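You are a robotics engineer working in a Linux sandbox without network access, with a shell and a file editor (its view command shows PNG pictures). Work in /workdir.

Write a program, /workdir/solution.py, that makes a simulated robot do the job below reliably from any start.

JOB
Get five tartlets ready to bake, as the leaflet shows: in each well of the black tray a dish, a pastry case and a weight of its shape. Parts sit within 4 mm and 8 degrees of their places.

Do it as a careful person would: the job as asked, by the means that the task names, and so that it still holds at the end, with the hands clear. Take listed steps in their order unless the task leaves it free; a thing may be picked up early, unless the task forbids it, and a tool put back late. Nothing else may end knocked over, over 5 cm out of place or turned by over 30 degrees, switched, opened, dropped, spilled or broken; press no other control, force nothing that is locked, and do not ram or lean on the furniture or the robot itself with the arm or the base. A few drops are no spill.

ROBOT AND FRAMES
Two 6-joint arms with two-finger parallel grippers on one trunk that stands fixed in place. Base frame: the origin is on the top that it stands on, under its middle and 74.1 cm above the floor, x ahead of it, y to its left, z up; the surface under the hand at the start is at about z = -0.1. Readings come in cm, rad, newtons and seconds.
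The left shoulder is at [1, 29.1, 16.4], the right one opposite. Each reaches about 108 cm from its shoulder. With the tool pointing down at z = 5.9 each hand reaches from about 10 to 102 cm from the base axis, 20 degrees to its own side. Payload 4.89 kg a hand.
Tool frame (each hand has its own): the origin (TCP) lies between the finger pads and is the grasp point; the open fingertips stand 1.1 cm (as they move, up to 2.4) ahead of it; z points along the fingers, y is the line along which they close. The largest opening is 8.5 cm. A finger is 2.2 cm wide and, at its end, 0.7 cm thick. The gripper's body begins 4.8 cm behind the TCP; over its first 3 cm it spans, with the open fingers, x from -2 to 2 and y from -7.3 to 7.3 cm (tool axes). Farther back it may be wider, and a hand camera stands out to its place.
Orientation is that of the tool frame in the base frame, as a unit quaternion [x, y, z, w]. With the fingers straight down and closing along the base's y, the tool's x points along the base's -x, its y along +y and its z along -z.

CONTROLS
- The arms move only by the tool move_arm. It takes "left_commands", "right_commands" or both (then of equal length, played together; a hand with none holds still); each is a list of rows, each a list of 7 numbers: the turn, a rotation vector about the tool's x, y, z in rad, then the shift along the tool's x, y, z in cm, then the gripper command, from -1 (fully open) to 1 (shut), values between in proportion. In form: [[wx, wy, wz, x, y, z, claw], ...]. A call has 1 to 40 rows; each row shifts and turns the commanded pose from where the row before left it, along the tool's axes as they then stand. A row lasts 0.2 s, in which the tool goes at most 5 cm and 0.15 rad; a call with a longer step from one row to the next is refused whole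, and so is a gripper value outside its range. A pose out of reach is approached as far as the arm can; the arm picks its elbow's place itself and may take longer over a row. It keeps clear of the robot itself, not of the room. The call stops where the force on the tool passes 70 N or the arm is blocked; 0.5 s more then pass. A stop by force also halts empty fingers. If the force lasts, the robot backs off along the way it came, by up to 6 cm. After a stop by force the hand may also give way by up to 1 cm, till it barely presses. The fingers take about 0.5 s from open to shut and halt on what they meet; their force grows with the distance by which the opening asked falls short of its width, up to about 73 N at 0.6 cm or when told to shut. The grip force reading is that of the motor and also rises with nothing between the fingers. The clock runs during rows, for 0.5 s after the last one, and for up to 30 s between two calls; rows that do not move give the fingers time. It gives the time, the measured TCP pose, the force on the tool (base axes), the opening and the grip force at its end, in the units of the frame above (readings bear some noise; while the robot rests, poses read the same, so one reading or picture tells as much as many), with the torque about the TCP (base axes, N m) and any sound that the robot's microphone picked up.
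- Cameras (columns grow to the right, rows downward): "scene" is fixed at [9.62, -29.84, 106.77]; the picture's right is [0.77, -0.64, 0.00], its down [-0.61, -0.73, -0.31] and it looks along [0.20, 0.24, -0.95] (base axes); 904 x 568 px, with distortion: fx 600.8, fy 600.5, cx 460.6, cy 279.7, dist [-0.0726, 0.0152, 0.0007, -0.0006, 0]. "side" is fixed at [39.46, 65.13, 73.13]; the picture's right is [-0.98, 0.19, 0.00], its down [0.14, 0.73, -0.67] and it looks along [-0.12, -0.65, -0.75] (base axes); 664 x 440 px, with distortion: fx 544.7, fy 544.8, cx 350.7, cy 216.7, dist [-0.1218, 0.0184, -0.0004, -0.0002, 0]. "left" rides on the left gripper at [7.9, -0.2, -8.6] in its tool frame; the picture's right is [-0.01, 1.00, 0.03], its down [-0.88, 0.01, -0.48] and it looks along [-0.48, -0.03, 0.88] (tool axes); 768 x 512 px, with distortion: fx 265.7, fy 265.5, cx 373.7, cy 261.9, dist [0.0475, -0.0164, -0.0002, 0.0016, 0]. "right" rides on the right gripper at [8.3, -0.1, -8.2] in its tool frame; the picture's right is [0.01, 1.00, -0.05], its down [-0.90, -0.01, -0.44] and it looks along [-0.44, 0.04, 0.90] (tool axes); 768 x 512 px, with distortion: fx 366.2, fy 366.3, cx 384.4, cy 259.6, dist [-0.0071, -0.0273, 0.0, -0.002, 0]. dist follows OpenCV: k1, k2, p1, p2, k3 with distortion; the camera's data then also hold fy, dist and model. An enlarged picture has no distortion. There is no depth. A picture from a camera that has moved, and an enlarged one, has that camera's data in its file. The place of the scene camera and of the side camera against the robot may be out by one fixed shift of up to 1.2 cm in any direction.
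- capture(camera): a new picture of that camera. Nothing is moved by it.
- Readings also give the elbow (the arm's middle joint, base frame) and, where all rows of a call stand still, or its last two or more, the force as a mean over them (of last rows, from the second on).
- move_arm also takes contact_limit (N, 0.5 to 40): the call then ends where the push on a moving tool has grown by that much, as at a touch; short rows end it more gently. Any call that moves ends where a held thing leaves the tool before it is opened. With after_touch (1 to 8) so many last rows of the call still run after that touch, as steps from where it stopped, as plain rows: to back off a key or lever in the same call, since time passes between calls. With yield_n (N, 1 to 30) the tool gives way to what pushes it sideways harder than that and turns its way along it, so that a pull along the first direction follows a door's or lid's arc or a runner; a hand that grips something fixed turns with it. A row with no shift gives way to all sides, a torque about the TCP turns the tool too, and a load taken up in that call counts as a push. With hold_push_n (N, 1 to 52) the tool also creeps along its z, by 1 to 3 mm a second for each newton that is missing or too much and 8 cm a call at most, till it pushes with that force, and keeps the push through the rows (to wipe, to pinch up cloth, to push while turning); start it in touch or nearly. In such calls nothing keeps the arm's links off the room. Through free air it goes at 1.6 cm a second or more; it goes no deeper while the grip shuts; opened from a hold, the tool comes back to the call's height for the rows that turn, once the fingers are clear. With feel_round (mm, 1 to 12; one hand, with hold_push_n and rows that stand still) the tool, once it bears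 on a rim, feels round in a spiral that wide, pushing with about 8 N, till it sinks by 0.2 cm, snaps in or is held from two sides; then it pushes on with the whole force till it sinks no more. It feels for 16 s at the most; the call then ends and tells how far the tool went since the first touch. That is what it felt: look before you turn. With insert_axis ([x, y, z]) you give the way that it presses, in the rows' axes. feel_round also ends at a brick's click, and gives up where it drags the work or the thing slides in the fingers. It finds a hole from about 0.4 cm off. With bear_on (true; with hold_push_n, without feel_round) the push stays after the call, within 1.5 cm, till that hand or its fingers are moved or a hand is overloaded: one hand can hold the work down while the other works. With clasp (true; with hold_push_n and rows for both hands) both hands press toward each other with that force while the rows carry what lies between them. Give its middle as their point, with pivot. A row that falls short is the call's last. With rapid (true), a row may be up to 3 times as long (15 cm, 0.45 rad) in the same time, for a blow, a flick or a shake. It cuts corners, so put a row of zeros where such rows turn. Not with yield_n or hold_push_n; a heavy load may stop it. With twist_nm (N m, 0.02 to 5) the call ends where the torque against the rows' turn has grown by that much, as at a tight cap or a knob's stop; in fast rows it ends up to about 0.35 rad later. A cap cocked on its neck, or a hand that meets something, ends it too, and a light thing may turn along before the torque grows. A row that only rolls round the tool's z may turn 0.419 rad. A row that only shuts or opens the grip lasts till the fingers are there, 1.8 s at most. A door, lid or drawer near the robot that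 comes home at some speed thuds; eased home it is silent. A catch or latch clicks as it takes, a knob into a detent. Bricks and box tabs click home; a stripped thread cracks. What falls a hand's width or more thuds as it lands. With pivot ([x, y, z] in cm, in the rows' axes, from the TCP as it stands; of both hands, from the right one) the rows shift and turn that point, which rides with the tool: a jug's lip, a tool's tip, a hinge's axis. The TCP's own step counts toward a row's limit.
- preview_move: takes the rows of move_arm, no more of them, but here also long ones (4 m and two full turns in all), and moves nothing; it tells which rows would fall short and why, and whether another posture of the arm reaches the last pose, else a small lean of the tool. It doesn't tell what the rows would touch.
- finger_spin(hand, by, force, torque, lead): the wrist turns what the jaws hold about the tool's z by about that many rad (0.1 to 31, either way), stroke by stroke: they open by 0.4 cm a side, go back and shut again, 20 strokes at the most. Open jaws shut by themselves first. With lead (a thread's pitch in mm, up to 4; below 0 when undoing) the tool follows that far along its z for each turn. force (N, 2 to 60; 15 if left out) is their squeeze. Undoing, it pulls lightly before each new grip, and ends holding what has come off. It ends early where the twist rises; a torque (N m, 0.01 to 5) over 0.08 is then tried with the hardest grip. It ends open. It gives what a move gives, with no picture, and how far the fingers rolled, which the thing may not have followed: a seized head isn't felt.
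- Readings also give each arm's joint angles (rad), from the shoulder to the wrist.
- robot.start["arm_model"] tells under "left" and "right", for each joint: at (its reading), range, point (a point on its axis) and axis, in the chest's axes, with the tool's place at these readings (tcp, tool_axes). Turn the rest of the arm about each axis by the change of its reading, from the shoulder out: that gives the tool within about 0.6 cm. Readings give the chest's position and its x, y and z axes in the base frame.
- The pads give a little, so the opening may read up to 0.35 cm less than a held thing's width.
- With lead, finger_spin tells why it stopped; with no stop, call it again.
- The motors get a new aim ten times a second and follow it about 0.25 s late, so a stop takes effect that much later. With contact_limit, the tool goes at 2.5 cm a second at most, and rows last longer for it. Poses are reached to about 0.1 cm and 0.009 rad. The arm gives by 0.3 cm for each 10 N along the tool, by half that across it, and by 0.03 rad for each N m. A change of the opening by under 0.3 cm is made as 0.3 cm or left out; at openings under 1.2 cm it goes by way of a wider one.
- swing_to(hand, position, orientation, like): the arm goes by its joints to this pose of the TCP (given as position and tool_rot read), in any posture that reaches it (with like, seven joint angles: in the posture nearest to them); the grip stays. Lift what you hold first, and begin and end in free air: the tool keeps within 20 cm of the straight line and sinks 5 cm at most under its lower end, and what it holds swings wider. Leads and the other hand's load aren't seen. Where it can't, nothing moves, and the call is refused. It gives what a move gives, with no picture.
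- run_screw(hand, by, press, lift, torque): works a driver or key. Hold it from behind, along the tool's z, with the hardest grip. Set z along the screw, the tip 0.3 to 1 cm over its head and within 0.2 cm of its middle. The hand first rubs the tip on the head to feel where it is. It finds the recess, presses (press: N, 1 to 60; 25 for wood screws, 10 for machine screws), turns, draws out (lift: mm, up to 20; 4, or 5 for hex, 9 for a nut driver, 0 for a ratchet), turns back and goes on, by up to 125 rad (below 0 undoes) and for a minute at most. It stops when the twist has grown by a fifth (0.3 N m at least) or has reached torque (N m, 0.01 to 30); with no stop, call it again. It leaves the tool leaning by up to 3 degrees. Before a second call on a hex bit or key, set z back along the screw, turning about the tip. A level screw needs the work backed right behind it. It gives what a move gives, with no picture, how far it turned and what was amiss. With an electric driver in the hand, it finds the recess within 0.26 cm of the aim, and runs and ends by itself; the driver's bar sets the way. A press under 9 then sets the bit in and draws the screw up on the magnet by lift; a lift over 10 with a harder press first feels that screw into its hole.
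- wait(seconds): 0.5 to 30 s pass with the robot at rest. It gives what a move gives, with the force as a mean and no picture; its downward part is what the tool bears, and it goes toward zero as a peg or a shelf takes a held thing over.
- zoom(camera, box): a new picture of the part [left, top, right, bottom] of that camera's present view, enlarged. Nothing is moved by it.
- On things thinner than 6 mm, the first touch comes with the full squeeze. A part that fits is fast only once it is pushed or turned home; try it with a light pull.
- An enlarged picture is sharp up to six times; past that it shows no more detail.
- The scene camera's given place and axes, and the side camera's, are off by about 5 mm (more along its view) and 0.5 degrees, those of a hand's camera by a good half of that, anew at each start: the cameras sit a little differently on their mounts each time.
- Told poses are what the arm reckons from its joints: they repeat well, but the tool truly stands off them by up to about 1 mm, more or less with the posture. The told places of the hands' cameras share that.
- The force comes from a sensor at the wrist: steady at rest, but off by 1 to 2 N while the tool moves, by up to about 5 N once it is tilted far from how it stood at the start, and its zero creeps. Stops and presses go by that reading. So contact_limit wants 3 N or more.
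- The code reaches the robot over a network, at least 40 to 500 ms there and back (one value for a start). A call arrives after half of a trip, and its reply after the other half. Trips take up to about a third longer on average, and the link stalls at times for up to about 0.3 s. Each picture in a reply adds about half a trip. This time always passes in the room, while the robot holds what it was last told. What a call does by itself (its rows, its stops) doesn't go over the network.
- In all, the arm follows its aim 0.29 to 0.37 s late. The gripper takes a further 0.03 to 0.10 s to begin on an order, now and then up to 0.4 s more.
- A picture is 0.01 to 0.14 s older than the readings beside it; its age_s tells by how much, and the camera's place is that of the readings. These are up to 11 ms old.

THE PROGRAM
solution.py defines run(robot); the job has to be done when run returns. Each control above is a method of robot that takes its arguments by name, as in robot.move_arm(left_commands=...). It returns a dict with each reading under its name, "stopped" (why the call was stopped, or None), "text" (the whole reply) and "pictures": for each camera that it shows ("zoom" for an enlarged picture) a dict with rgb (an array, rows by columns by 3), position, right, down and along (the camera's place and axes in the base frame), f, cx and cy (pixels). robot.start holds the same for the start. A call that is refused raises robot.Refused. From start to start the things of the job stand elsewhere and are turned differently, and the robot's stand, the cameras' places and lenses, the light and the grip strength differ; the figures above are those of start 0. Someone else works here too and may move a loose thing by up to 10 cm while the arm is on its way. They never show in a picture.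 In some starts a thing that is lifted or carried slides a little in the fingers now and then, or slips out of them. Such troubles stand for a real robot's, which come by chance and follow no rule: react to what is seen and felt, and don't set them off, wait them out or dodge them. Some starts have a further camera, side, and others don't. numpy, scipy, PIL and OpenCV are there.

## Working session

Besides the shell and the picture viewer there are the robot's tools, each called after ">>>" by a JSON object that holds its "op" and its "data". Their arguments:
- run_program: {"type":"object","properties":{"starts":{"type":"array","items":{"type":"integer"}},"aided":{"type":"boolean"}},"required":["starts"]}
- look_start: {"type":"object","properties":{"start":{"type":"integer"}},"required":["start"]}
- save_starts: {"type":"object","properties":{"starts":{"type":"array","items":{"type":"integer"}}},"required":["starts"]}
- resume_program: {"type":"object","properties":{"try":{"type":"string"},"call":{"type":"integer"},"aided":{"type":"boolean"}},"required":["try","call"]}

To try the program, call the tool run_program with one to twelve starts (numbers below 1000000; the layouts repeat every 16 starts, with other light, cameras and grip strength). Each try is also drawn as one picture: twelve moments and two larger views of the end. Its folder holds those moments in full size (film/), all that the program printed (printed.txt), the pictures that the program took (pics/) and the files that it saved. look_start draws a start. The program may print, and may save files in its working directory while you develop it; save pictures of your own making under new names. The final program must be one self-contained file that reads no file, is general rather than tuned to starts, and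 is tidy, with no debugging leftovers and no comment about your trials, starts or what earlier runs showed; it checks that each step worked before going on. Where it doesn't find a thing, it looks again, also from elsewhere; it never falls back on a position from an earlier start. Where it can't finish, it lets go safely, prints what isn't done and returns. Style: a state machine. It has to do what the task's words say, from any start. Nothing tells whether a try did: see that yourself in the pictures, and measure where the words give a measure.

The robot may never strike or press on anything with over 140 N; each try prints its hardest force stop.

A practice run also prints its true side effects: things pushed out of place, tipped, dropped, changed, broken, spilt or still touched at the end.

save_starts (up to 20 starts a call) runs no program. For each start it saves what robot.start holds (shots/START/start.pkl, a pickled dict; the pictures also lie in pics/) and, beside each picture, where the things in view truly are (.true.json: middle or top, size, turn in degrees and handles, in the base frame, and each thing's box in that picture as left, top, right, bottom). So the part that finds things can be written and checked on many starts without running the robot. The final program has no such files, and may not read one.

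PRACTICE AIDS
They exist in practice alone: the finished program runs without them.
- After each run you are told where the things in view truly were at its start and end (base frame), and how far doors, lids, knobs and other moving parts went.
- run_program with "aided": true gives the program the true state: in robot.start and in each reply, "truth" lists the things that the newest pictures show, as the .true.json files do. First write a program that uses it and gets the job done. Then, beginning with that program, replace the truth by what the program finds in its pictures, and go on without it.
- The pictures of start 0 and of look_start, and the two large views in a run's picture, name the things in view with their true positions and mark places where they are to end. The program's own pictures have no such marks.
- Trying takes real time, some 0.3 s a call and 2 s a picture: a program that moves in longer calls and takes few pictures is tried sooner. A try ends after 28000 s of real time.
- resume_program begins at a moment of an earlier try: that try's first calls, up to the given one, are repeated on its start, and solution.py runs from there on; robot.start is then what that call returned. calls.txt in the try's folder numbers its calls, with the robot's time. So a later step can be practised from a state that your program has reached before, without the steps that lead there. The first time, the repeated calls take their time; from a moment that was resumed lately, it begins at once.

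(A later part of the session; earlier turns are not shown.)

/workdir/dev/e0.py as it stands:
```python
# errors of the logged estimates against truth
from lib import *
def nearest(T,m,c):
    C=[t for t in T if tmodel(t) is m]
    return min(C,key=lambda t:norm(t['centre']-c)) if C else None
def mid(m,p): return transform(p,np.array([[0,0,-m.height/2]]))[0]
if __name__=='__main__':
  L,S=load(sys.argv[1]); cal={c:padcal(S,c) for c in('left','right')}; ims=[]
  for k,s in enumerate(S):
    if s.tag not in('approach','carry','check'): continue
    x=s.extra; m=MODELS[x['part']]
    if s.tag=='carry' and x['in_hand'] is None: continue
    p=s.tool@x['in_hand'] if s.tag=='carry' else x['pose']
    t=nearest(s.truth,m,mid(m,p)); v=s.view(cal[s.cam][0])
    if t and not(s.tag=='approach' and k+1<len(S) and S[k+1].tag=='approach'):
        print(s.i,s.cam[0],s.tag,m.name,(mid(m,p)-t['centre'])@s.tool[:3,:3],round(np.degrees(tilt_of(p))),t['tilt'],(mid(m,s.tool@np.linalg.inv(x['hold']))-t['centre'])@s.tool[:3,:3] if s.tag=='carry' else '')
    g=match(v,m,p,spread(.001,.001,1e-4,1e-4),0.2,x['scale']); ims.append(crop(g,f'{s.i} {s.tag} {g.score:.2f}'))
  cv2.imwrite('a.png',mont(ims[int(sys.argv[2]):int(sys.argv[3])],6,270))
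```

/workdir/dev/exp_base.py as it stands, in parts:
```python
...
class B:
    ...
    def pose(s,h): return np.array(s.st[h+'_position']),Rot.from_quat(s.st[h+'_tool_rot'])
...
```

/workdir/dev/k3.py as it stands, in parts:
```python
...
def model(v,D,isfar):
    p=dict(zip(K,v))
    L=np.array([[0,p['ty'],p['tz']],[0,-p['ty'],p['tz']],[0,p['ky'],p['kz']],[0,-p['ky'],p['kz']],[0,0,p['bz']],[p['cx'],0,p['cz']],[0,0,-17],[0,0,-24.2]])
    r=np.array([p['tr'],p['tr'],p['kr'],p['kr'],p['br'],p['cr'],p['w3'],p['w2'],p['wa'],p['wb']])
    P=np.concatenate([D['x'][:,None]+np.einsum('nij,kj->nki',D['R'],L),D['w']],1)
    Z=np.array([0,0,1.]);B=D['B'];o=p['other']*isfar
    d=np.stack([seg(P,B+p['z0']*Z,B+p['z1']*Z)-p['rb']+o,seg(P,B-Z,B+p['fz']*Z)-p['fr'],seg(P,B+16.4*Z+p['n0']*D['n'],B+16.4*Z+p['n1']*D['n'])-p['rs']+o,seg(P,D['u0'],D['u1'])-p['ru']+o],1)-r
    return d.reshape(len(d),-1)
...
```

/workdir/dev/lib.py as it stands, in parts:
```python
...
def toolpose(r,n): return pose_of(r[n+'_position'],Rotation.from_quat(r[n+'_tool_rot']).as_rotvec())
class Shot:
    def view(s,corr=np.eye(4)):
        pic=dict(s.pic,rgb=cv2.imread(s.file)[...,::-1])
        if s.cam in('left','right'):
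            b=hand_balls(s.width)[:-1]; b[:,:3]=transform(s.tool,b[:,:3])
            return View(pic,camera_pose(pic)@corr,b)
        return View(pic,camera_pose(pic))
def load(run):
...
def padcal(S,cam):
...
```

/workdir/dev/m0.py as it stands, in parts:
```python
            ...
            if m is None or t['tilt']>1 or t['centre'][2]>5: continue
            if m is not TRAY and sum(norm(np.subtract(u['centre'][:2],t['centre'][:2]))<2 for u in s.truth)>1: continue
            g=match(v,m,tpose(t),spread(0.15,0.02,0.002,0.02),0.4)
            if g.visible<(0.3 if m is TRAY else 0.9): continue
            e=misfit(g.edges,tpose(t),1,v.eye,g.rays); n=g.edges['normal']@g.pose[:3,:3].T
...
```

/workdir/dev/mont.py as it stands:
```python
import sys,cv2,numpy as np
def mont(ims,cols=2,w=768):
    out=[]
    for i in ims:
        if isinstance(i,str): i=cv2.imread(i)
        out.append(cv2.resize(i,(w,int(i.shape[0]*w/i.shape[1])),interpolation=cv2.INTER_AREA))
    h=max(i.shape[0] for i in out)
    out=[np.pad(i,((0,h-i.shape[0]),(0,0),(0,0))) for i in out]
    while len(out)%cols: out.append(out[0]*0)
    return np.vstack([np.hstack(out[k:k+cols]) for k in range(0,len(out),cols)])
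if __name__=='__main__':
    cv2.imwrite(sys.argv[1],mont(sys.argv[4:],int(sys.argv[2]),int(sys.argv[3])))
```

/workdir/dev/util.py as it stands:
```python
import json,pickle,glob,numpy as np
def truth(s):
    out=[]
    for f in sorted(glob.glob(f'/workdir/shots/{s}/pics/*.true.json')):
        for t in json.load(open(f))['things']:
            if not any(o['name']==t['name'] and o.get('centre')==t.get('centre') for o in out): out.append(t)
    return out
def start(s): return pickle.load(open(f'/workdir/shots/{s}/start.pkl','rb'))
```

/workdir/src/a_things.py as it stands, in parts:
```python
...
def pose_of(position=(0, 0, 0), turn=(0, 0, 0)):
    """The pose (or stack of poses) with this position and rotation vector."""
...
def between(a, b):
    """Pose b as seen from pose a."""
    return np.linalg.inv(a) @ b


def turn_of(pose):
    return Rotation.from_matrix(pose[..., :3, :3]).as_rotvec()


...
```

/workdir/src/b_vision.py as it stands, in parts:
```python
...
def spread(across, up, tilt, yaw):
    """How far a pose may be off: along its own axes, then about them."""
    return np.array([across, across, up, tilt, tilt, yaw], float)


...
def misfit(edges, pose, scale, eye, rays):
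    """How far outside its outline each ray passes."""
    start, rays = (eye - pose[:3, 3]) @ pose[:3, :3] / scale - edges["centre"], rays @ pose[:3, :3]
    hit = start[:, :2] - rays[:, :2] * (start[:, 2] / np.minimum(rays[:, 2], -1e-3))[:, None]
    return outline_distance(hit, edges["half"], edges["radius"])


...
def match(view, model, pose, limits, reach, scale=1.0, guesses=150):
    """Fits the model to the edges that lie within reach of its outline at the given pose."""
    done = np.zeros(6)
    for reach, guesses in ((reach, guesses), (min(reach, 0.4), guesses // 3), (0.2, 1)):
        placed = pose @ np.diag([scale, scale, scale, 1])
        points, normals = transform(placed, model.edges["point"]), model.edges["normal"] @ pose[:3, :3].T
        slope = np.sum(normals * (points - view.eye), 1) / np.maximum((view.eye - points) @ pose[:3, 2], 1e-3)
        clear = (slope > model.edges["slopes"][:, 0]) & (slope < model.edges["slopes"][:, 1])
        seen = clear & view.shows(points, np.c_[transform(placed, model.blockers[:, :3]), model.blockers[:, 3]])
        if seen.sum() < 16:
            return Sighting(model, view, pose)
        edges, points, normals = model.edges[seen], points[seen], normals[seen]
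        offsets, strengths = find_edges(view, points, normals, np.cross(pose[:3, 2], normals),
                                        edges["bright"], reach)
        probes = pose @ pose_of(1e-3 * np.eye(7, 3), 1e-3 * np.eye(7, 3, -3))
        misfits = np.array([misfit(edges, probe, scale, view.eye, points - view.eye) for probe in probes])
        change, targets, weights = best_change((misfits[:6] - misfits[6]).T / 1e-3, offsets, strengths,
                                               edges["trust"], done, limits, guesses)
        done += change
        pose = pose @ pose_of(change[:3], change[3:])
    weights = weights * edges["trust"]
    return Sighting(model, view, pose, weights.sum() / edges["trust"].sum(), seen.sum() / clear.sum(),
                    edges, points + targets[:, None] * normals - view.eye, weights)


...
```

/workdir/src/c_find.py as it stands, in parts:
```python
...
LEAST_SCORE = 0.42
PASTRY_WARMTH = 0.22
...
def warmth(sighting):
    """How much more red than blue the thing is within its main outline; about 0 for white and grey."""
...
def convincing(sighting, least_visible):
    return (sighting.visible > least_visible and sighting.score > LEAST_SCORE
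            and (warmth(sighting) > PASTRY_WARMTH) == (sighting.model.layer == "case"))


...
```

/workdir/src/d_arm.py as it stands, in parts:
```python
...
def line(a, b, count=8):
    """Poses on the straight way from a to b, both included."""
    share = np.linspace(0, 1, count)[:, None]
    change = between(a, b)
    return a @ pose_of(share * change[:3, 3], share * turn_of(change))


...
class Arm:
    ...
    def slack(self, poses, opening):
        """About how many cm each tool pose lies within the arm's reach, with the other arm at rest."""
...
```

```bash
cd /workdir/dev && export OMP_NUM_THREADS=1 OPENBLAS_NUM_THREADS=1 && time python3 m0.py '009_*' && python3 e0.py 009_start12 20 56 | tail -42
```

```text
black tray     2.57  | near -0.01 b+0.07 s0.2      | far +0.00 b+0.02 s0.2                                                                  
black tray     2.76  | near -0.01 b-0.05 s0.2      | far +0.01 b-0.02 s0.3                                                                  
black tray     13.0  | near -0.00 b-0.04 s0.6      | far +0.02 b-0.04 s0.6       | corner near +0.03 b-0.02 s0.5 | corner far +0.04 b-0.02 s0.6
round case      2.1  | near -0.05 b+0.15 s0.6      | far -0.12 b+0.33 s0.7                                                                  
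round case     2.46  | near -0.01 b+0.10 s0.6      | far -0.07 b+0.12 s0.7                                                                  
round case     2.68  | near +0.01 b+0.10 s0.7      | far +0.04 b+0.16 s0.6                                                                  
round dish     2.35  | near -0.08 b+0.19 s0.3      | far -0.03 b+0.54 s0.4                                                                  
round dish     2.71  | near -0.04 b+0.10 s0.3      | far -0.06 b+0.21 s0.5                                                                  
round dish     2.93  | near +0.02 b+0.08 s0.8      | far +0.02 b+0.12 s0.8                                                                  
round weight   0.66                                | far +0.00 b+0.11 s0.4                                                                  
round weight    1.9                                | far -0.01 b+0.07 s0.7                                                                  
square case     1.9  | near -0.05 b-0.02 s0.5      | far -0.10 b+0.71 s0.5                                                                  
square case    2.26  | near -0.05 b-0.02 s0.6      | far -0.04 b+0.13 s0.7                                     | corner far -0.02 b+0.10 s0.7
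square case    2.48  | near +0.00 b+0.03 s0.6      | far +0.03 b+0.04 s0.7       | corner near +0.02 b+0.07 s0.5 | corner far +0.06 b+0.03 s0.6
square dish    2.15                                | far -0.04 b-0.00 s0.3                                                                  
square dish    2.51  | near -0.02 b-0.06 s0.5      | far -0.03 b-0.16 s0.4       | corner near -0.05 b+0.05 s0.4 | corner far -0.07 b-0.17 s0.3
square dish    2.73  | near +0.01 b+0.02 s0.8      | far +0.01 b-0.02 s0.8       | corner near -0.00 b+0.01 s0.8 | corner far -0.01 b+0.01 s0.8
square weight  0.66                                | far +0.01 b+0.22 s0.5                                                                  
square weight   1.7                                | far -0.01 b+0.18 s0.8                                     | corner far -0.01 b+0.15 s0.8
131 l carry round dish [-0.12 -0.    0.  ] 1 1 [ 0.08  0.01 -0.05]
136 l check round dish [-0.06 -0.02 -0.06] 0 0 
146 l approach square case [ 0.01  0.02 -0.07] 0 0 
152 l carry square case [-0.05  0.07 -0.19] 0 0 [-0.05  0.07 -0.19]
157 l check square case [ 0.13  0.06 -0.27] 13 0 
163 l approach square case [ 0.01  0.04 -0.13] 0 0 
169 l carry square case [-0.06  0.02 -0.12] 1 0 [-0.02  0.02 -0.16]
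174 l check square case [ 0.77  0.16 -1.12] 0 0 
180 l approach round case [ 0.03  0.06 -0.11] 0 0 
216 l approach round case [ 0.04  0.11 -0.12] 0 0 
222 l carry round case [-0.04  0.02 -0.02] 0 1 [ 0.03  0.02 -0.2 ]
227 l check round case [-0.03  0.11 -0.04] 0 0 
233 l approach round case [-0.06  0.09  0.02] 0 0 
239 l carry round case [-0.09 -0.    0.02] 0 0 [-0.09 -0.    0.02]
244 l check round case [ 0.77 -0.05 -1.19] 7 0 
250 l approach round case [ 0.02  0.01 -0.11] 20 20 
256 l carry round case [-0.06 -0.02 -0.09] 2 1 [-0.03 -0.03 -0.19]
261 l check round case [ 0.58  0.06 -0.86] 10 0 
271 l approach round weight [ 0.11  0.07 -0.04] 0 0 
277 l carry round weight [-0.03  0.05  0.08] 0 0 [0.16 0.04 0.11]
282 l check round weight [-0.19  0.05  0.26] 0 0 
288 l approach square weight [ 0.   -0.06  0.05] 26 27 
294 l carry square weight [0.08 0.06 0.22] 0 2 [0.08 0.06 0.22]
306 l carry square weight [0.13 0.01 0.25] 0 1 [0.13 0.01 0.25]
318 l carry square weight [0.13 0.03 0.22] 0 1 [0.13 0.03 0.22]
344 l carry square weight [ 0.08 -0.01  0.22] 0 1 [ 0.08 -0.01  0.22]
356 l carry square weight [0.15 0.05 0.22] 0 1 [0.15 0.05 0.22]
368 l carry square weight [ 0.1  -0.04  0.24] 0 1 [ 0.1  -0.04  0.24]
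380 l carry square weight [0.13 0.06 0.26] 0 1 [0.13 0.06 0.26]
392 l carry square weight [ 0.14 -0.04  0.29] 0 1 [ 0.14 -0.04  0.29]
404 l carry square weight [0.11 0.04 0.24] 0 0 [0.11 0.04 0.24]
416 l carry square weight [-0.17  0.02  0.13] 1 1 [0.07 0.02 0.3 ]
421 l check square weight [-0.21 -0.01  0.39] 0 0 
427 l approach round weight [-0.1   0.09  0.19] 0 0 
433 l carry round weight [-0.15  0.03  0.15] 1 0 [-0.11  0.01  0.29]
438 l check round weight [-0.18 -0.01  0.27] 0 0 
444 l approach square weight [-0.05  0.05  0.07] 0 0 
450 l carry square weight [-0.22 -0.    0.24] 1 0 [-0.06 -0.01  0.37]
455 l check square weight [-0.22  0.06  0.39] 0 0 
463 l approach round weight [0.04 0.07 0.09] 23 22 
469 l carry round weight [-0.06  0.06  0.13] 0 0 [0.13 0.04 0.06]
474 l check round weight [-0.22  0.03  0.34] 0 0 
real	0m9.913s
user	0m9.727s
sys	0m0.114s
```

```bash
cd /workdir/dev && export OMP_NUM_THREADS=1 OPENBLAS_NUM_THREADS=1 && sed -e "s/if m is not TRAY and sum/if m.layer!='weight': continue\n            if 0 and sum/" -e "s/else 0.9): continue/else 0.5): continue/" m0.py > m1.py && python3 m1.py '009_start12'
```

```text
round weight   0.66  | near +0.01 b-0.01 s0.6      | far +0.02 b+0.05 s0.4                                                                  
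round weight    1.9  | near +0.01 b-0.05 s0.7      | far -0.00 b+0.06 s0.6                                                                  
square weight  0.66  | near +0.01 b+0.01 s0.4      | far +0.03 b+0.06 s0.6                                                                  
square weight   1.7  | near -0.02 b+0.03 s0.6      | far +0.01 b+0.06 s0.8       | corner near -0.01 b+0.05 s0.6 | corner far -0.01 b+0.02 s0.8
```

View /workdir/dev/a.png

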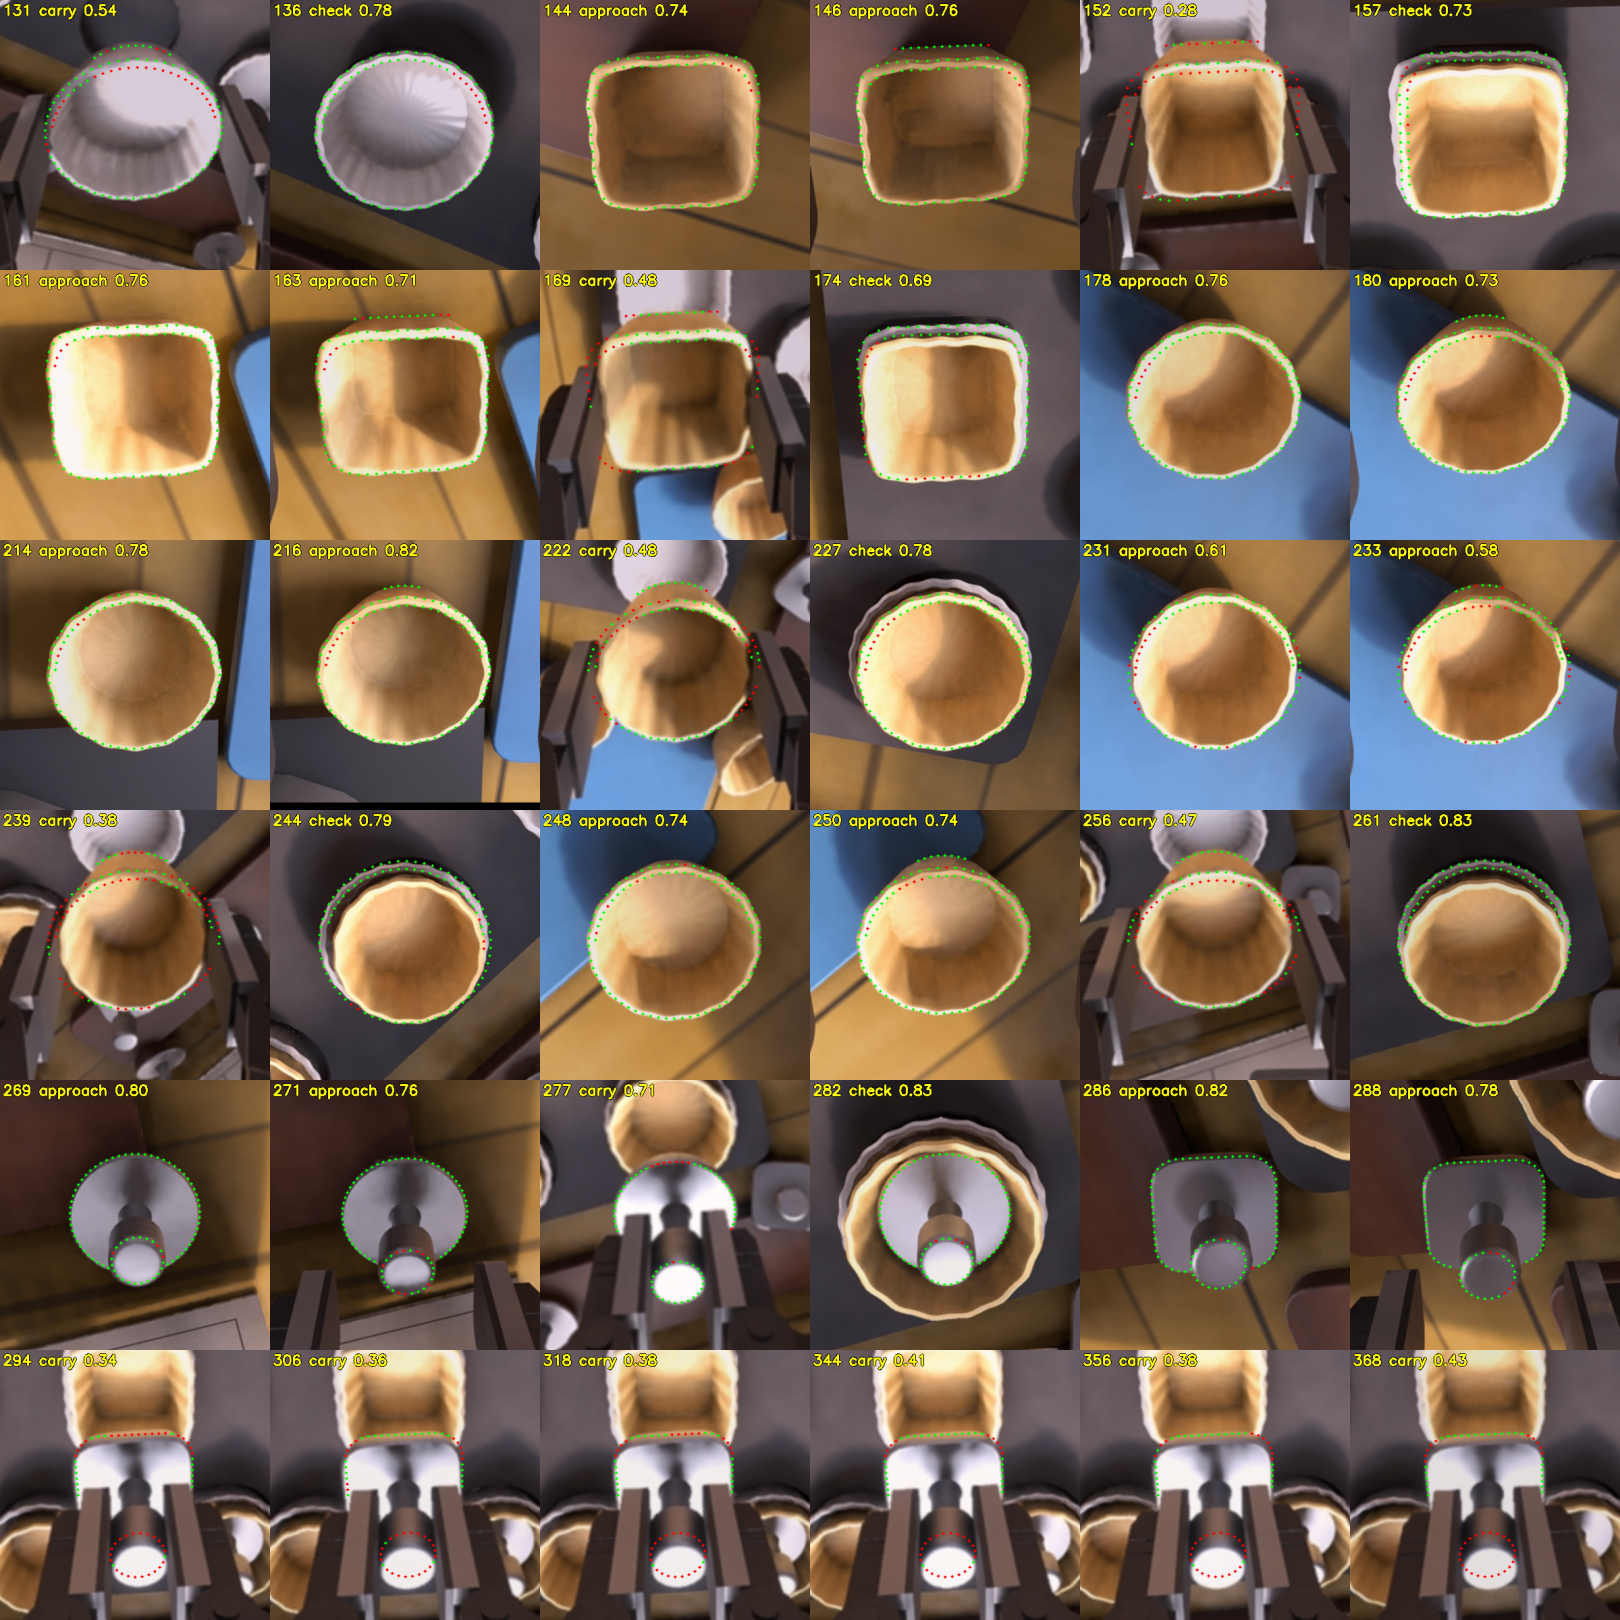

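```bash
cd /workdir/dev && export OMP_NUM_THREADS=1 OPENBLAS_NUM_THREADS=1 && cat > pv.py <<'E'
from lib import *
import re
class Fake:
    def __init__(s,st): s.start=st
from util import start
for run in sys.argv[1:]:
  L,S=load(run); J=Job(Fake(start(0))); A={'left':J.arm,'right':J.arm.other}; last=L[0]['reply']; seen=set()
  for i,l in enumerate(L):
    if 'left_position' in l['reply']: last=l['reply']
    if l['call']=='preview_move' and 'fall short' in l['reply']['text']:
        k=list(l['kw'])[0]; n=k.split('_')[0]; p=toolpose(last,n); P=[]
        for r in l['kw'][k]: p=p@pose_of(r[3:6],r[:3]); P.append(p)
        g=re.search(r'\(row (\d+): (.*?); short by ([\d.]+) cm',l['reply']['text']); j=int(g[1])-1; op=(1-r[6])*4.25
        key=tuple(P[j][:3].round(1).ravel())
        if key in seen: continue
        seen.add(key)
        print(i,n,j+1,len(P),g[2][-12:],g[3],P[j][:3,3],'x',P[j][:3,0],'z',P[j][:3,2],'slack',A[n].slack(line(P[j-1],P[j],5),op).round(1))
E
python3 pv.py 009_start36 | head -30
```

```text
126 right 6 6 robot's body 5.0 [17.47 38.47  2.3 ] x [ 0.97  0.12 -0.2 ] z [-0.2  -0.02 -0.98] slack [ 1.6  0.8  0.3 -0.  -0.3]
130 right 6 6 robot's body 3.3 [17.53 38.48  2.21] x [ 0.91  0.11 -0.39] z [-0.39 -0.05 -0.92] slack [ 2.2  1.3  0.7  0.2 -0.3]
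134 right 6 6 he other arm 3.5 [17.53 38.48  2.21] x [-0.91 -0.11  0.39] z [-0.39 -0.05 -0.92] slack [ 2.   1.1  0.4 -0.1 -0.5]
139 right 6 6 robot's body 4.7 [17.46 38.44  2.19] x [ 0.97  0.12 -0.2 ] z [-0.2  -0.03 -0.98] slack [ 1.6  0.8  0.3  0.  -0.2]
143 right 6 6 robot's body 3.2 [17.53 38.45  2.1 ] x [ 0.91  0.11 -0.39] z [-0.39 -0.05 -0.92] slack [ 2.2  1.4  0.7  0.2 -0.2]
148 right 6 6 robot's body 3.1 [17.61 38.46  2.28] x [ 0.91  0.11 -0.39] z [-0.39 -0.05 -0.92] slack [ 2.3  1.4  0.7  0.2 -0.2]
165 right 10 10 he other arm 3.4 [17.68 38.38  2.13] x [-0.91 -0.11  0.39] z [-0.39 -0.05 -0.92] slack [ 2.2  1.3  0.6  0.1 -0.3]
170 right 10 10 he other arm 3.2 [17.64 38.38  2.12] x [-0.91 -0.11  0.39] z [-0.39 -0.05 -0.92] slack [ 2.1  1.2  0.5  0.1 -0.4]
175 right 10 10 robot's body 3.1 [17.72 38.39  2.29] x [-0.91 -0.11  0.39] z [-0.39 -0.05 -0.92] slack [ 2.2  1.3  0.6  0.1 -0.3]
188 left 2 2 robot's body 1.5 [18.08 38.54  2.35] x [-0.66 -0.08  0.75] z [-0.75 -0.09 -0.66] slack [2.4 1.7 1.2 0.6 0.1]
198 right 10 10 robot's body 5.4 [17.21 38.42  2.47] x [ 0.97  0.12 -0.2 ] z [-0.2  -0.02 -0.98] slack [ 1.4  0.6  0.  -0.3 -0.5]
215 right 10 10 he other arm 3.4 [17.72 38.37  1.94] x [-0.92 -0.11  0.39] z [-0.38 -0.05 -0.92] slack [ 2.   1.2  0.5  0.1 -0.3]
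219 right 10 10 robot's body 5.2 [17.65 38.36  2.03] x [ 0.97  0.12 -0.2 ] z [-0.19 -0.03 -0.98] slack [ 1.6  0.9  0.4  0.2 -0.1]
223 right 10 10 robot's body 3.4 [17.72 38.37  1.94] x [ 0.92  0.11 -0.39] z [-0.38 -0.05 -0.92] slack [ 2.3  1.5  0.8  0.4 -0.1]
233 right 10 10 he other arm 3.1 [17.7  38.43  2.24] x [-0.92 -0.11  0.39] z [-0.38 -0.05 -0.92] slack [ 2.1  1.2  0.5  0.  -0.4]
250 right 10 10 robot's body 5.4 [17.35 38.48  2.48] x [ 0.97  0.12 -0.2 ] z [-0.2  -0.02 -0.98] slack [ 1.6  0.8  0.2 -0.1 -0.4]
267 right 10 10 robot's body 5.7 [17.18 38.21  1.94] x [ 0.97  0.12 -0.2 ] z [-0.2  -0.03 -0.98] slack [ 1.2  0.4 -0.  -0.3 -0.6]
271 right 10 10 robot's body 3.5 [17.28 38.23  2.03] x [ 0.91  0.11 -0.39] z [-0.39 -0.05 -0.92] slack [ 1.9  1.1  0.4 -0.1 -0.5]
275 right 10 10 robot's body 5.7 [17.22 38.22  2.12] x [ 0.97  0.12 -0.2 ] z [-0.2  -0.03 -0.98] slack [ 1.3  0.5  0.  -0.3 -0.5]
298 right 10 10 he other arm 3.8 [17.65 38.49  2.25] x [-0.91 -0.11  0.39] z [-0.39 -0.05 -0.92] slack [ 2.2  1.2  0.5  0.1 -0.4]
308 right 10 10 he other arm 3.5 [17.73 38.5   2.42] x [-0.91 -0.11  0.39] z [-0.39 -0.05 -0.92] slack [ 2.3  1.3  0.6  0.1 -0.3]
321 left 2 2 robot's body 1.5 [18.08 38.45  2.34] x [-0.66 -0.08  0.75] z [-0.75 -0.09 -0.66] slack [2.4 1.7 1.2 0.6 0.1]
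331 right 10 10 robot's body 3.7 [17.31 38.44  2.33] x [ 0.91  0.11 -0.39] z [-0.39 -0.05 -0.92] slack [ 2.1  1.2  0.4 -0.1 -0.5]
336 right 10 10 robot's body 3.7 [17.41 38.47  2.31] x [ 0.91  0.11 -0.39] z [-0.38 -0.05 -0.92] slack [ 2.2  1.3  0.6  0.1 -0.4]
341 right 10 10 robot's body 3.4 [17.49 38.47  2.57] x [ 0.91  0.11 -0.39] z [-0.38 -0.05 -0.92] slack [ 2.3  1.4  0.6  0.1 -0.3]
351 right 10 10 robot's body 5.7 [17.34 38.45  2.47] x [ 0.97  0.12 -0.2 ] z [-0.2  -0.02 -0.98] slack [ 1.5  0.7  0.1 -0.2 -0.4]
368 right 10 10 he other arm 3.8 [17.34 38.52  2.41] x [-0.91 -0.11  0.39] z [-0.39 -0.05 -0.92] slack [ 2.   1.   0.3 -0.2 -0.6]
373 right 10 10 he other arm 3.8 [17.13 38.47  2.4 ] x [-0.91 -0.12  0.39] z [-0.39 -0.05 -0.92] slack [ 1.8  0.8  0.1 -0.4 -0.8]
378 right 10 10 he other arm 3.5 [17.2  38.49  2.57] x [-0.91 -0.12  0.39] z [-0.39 -0.05 -0.92] slack [ 1.9  0.9  0.2 -0.3 -0.7]
391 left 2 2 robot's body 1.5 [18.08 38.43  2.36] x [-0.66 -0.08  0.75] z [-0.75 -0.09 -0.66] slack [2.3 1.7 1.1 0.6 0.1]
```

```bash
cd /workdir && python3 - <<'E'
import re
def sub(f,a,b,n=1):
    s=open(f).read(); assert s.count(a)>=1,(f,a); open(f,'w').write(s.replace(a,b) if n==0 else s.replace(a,b,n))
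sub('src/b_vision.py','''rays @ pose[:3, :3]
''','''rays @ pose[:3, :3] / scale
''')
sub('src/b_vision.py','placed = pose @ np.diag([scale, scale, scale, 1])','placed = pose @ np.diag(np.r_[scale * np.ones(3), 1])')
sub('src/c_find.py','''    return (sighting.visible > least_visible and sighting.score > LEAST_SCORE
            and (warmth(sighting) > PASTRY_WARMTH) == (sighting.model.layer == "case"))''','''    layer = sighting.model.layer
    return (sighting.visible > least_visible and sighting.score > LEAST_SCORE
            and (layer == "tray" or (warmth(sighting) > PASTRY_WARMTH) == (layer == "case")))''')
E
cd dev; export OMP_NUM_THREADS=1 OPENBLAS_NUM_THREADS=1; cat > q.py <<'E'
from lib import *
from e0 import nearest,mid
L,S=load('009_start12'); cal={c:padcal(S,c) for c in('left','right')}; ims=[]
for s in S:
    if s.tag=='carry' and s.extra['part'][0]=='case':
        x=s.extra; m=MODELS[x['part']]; p=s.tool@np.linalg.inv(x['hold']); t=nearest(s.truth,m,mid(m,p)); v=s.view(cal[s.cam][0])
        for dw,ex in ((None,0),(0,0),(0,0.3),(0.1,0),(0.1,0.3),(-0.1,0.3)):
            q=1 if dw is None else (s.width+dw)/m.grip_width
            g=match(v,m,p,PLAY_IN_HAND,0.9,np.array([1+ex*(1-q),q,1]))
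            print(s.i,s.width,dw,ex,round(g.score,2),(mid(m,g.pose)-t['centre'])@s.tool[:3,:3])
for s in S:
    if s.tag=='check':
        x=s.extra; m=MODELS[x['part']]; v=s.view(cal[s.cam][0]); v.cast=cal[s.cam][1]
        seat=x['tray']@pose_of((*WELLS[x['well']][1:],SEAT_HEIGHT[m.layer]))
        g=match(v,m,seat,spread(0.2,0.08,0.03,0.08),0.6,x['scale']); e=between(seat,g.pose)
        print(s.i,m.name,round(g.score,2),round(g.visible,2),e[:3,3],np.degrees(turn_of(e)),round(warmth(g),2))
E
python3 q.py
```

```text
152 4.24 None 0 0.36 [ 0.01  0.06 -0.18]
152 4.24 0 0 0.69 [-0.09  0.08 -0.07]
152 4.24 0 0.3 0.69 [-0.13  0.08 -0.02]
152 4.24 0.1 0 0.64 [-0.22  0.08  0.08]
152 4.24 0.1 0.3 0.67 [-0.21  0.08  0.09]
152 4.24 -0.1 0.3 0.65 [-0.01  0.08 -0.16]
169 4.44 None 0 0.5 [-0.02  0.02 -0.14]
169 4.44 0 0 0.74 [-0.03  0.09 -0.13]
169 4.44 0 0.3 0.73 [-0.09  0.09 -0.06]
169 4.44 0.1 0 0.69 [-0.11  0.09 -0.03]
169 4.44 0.1 0.3 0.72 [-0.15  0.09  0.02]
169 4.44 -0.1 0.3 0.69 [-0.09  0.05 -0.06]
222 4.88 None 0 0.49 [-0.    0.02 -0.08]
222 4.88 0 0 0.66 [ 0.05  0.05 -0.15]
222 4.88 0 0.3 0.66 [-0.01  0.05 -0.08]
222 4.88 0.1 0 0.62 [-0.01  0.05 -0.07]
222 4.88 0.1 0.3 0.64 [-0.06  0.05 -0.01]
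222 4.88 -0.1 0.3 0.62 [ 0.04  0.04 -0.14]
239 4.6 None 0 0.37 [-0.1  -0.01  0.08]
239 4.6 0 0 0.59 [ 0.05  0.01 -0.19]
239 4.6 0 0.3 0.58 [-0.05 -0.   -0.08]
239 4.6 0.1 0 0.58 [-0.03  0.02 -0.1 ]
239 4.6 0.1 0.3 0.6 [-0.08  0.01 -0.03]
239 4.6 -0.1 0.3 0.58 [-0.03 -0.03 -0.12]
256 4.84 None 0 0.49 [-0.03 -0.   -0.12]
256 4.84 0 0 0.74 [ 0.03 -0.01 -0.2 ]
256 4.84 0 0.3 0.74 [-0.02 -0.01 -0.14]
256 4.84 0.1 0 0.7 [-0.05 -0.01 -0.09]
256 4.84 0.1 0.3 0.73 [-0.09 -0.01 -0.05]
256 4.84 -0.1 0.3 0.7 [ 0.06 -0.01 -0.25]
62 square dish 0.76 1.0 [ 0.1  -0.01 -0.02] [ 0.17 -0.07 -0.05] -0.02
79 round dish 0.76 1.0 [ 0.06 -0.07 -0.01] [-0.   -0.37  0.  ] -0.03
96 round dish 0.69 1.0 [ 0.05 -0.15 -0.02] [-0.27 -0.16  0.  ] -0.0
115 square dish 0.79 1.0 [-0.05  0.06 -0.04] [0.58 0.18 0.21] -0.0
136 round dish 0.78 1.0 [ 0.05 -0.05 -0.01] [ 0.09 -0.09 -0.  ] -0.06
157 square case 0.71 1.0 [0.01 0.02 0.01] [-0.34 -0.24 -0.5 ] 0.68
174 square case 0.74 1.0 [-0.04  0.07 -0.01] [-0.11 -0.37 -0.18] 0.66
227 round case 0.8 1.0 [0.07 0.01 0.  ] [-0.45 -0.58  0.  ] 0.71
244 round case 0.67 1.0 [ 0.02  0.   -0.01] [ 0.25 -0.77 -0.  ] 0.71
261 round case 0.78 1.0 [0.06 0.09 0.02] [-0.29 -0.32 -0.  ] 0.62
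282 round weight 0.82 0.88 [ 0.02  0.01 -0.07] [-0.96  0.14 -0.  ] -0.14
421 square weight 0.76 0.9 [ 0.18  0.06 -0.01] [-0.46 -0.42  0.05] -0.13
438 round weight 0.79 0.89 [-0.05 -0.01 -0.08] [-1.   0.2  0. ] -0.13
455 square weight 0.8 0.89 [ 0.02 -0.03 -0.07] [-1.1   0.34  0.07] -0.13
474 round weight 0.74 0.88 [-0.01  0.02 -0.07] [-0.76  0.04  0.  ] -0.12
```

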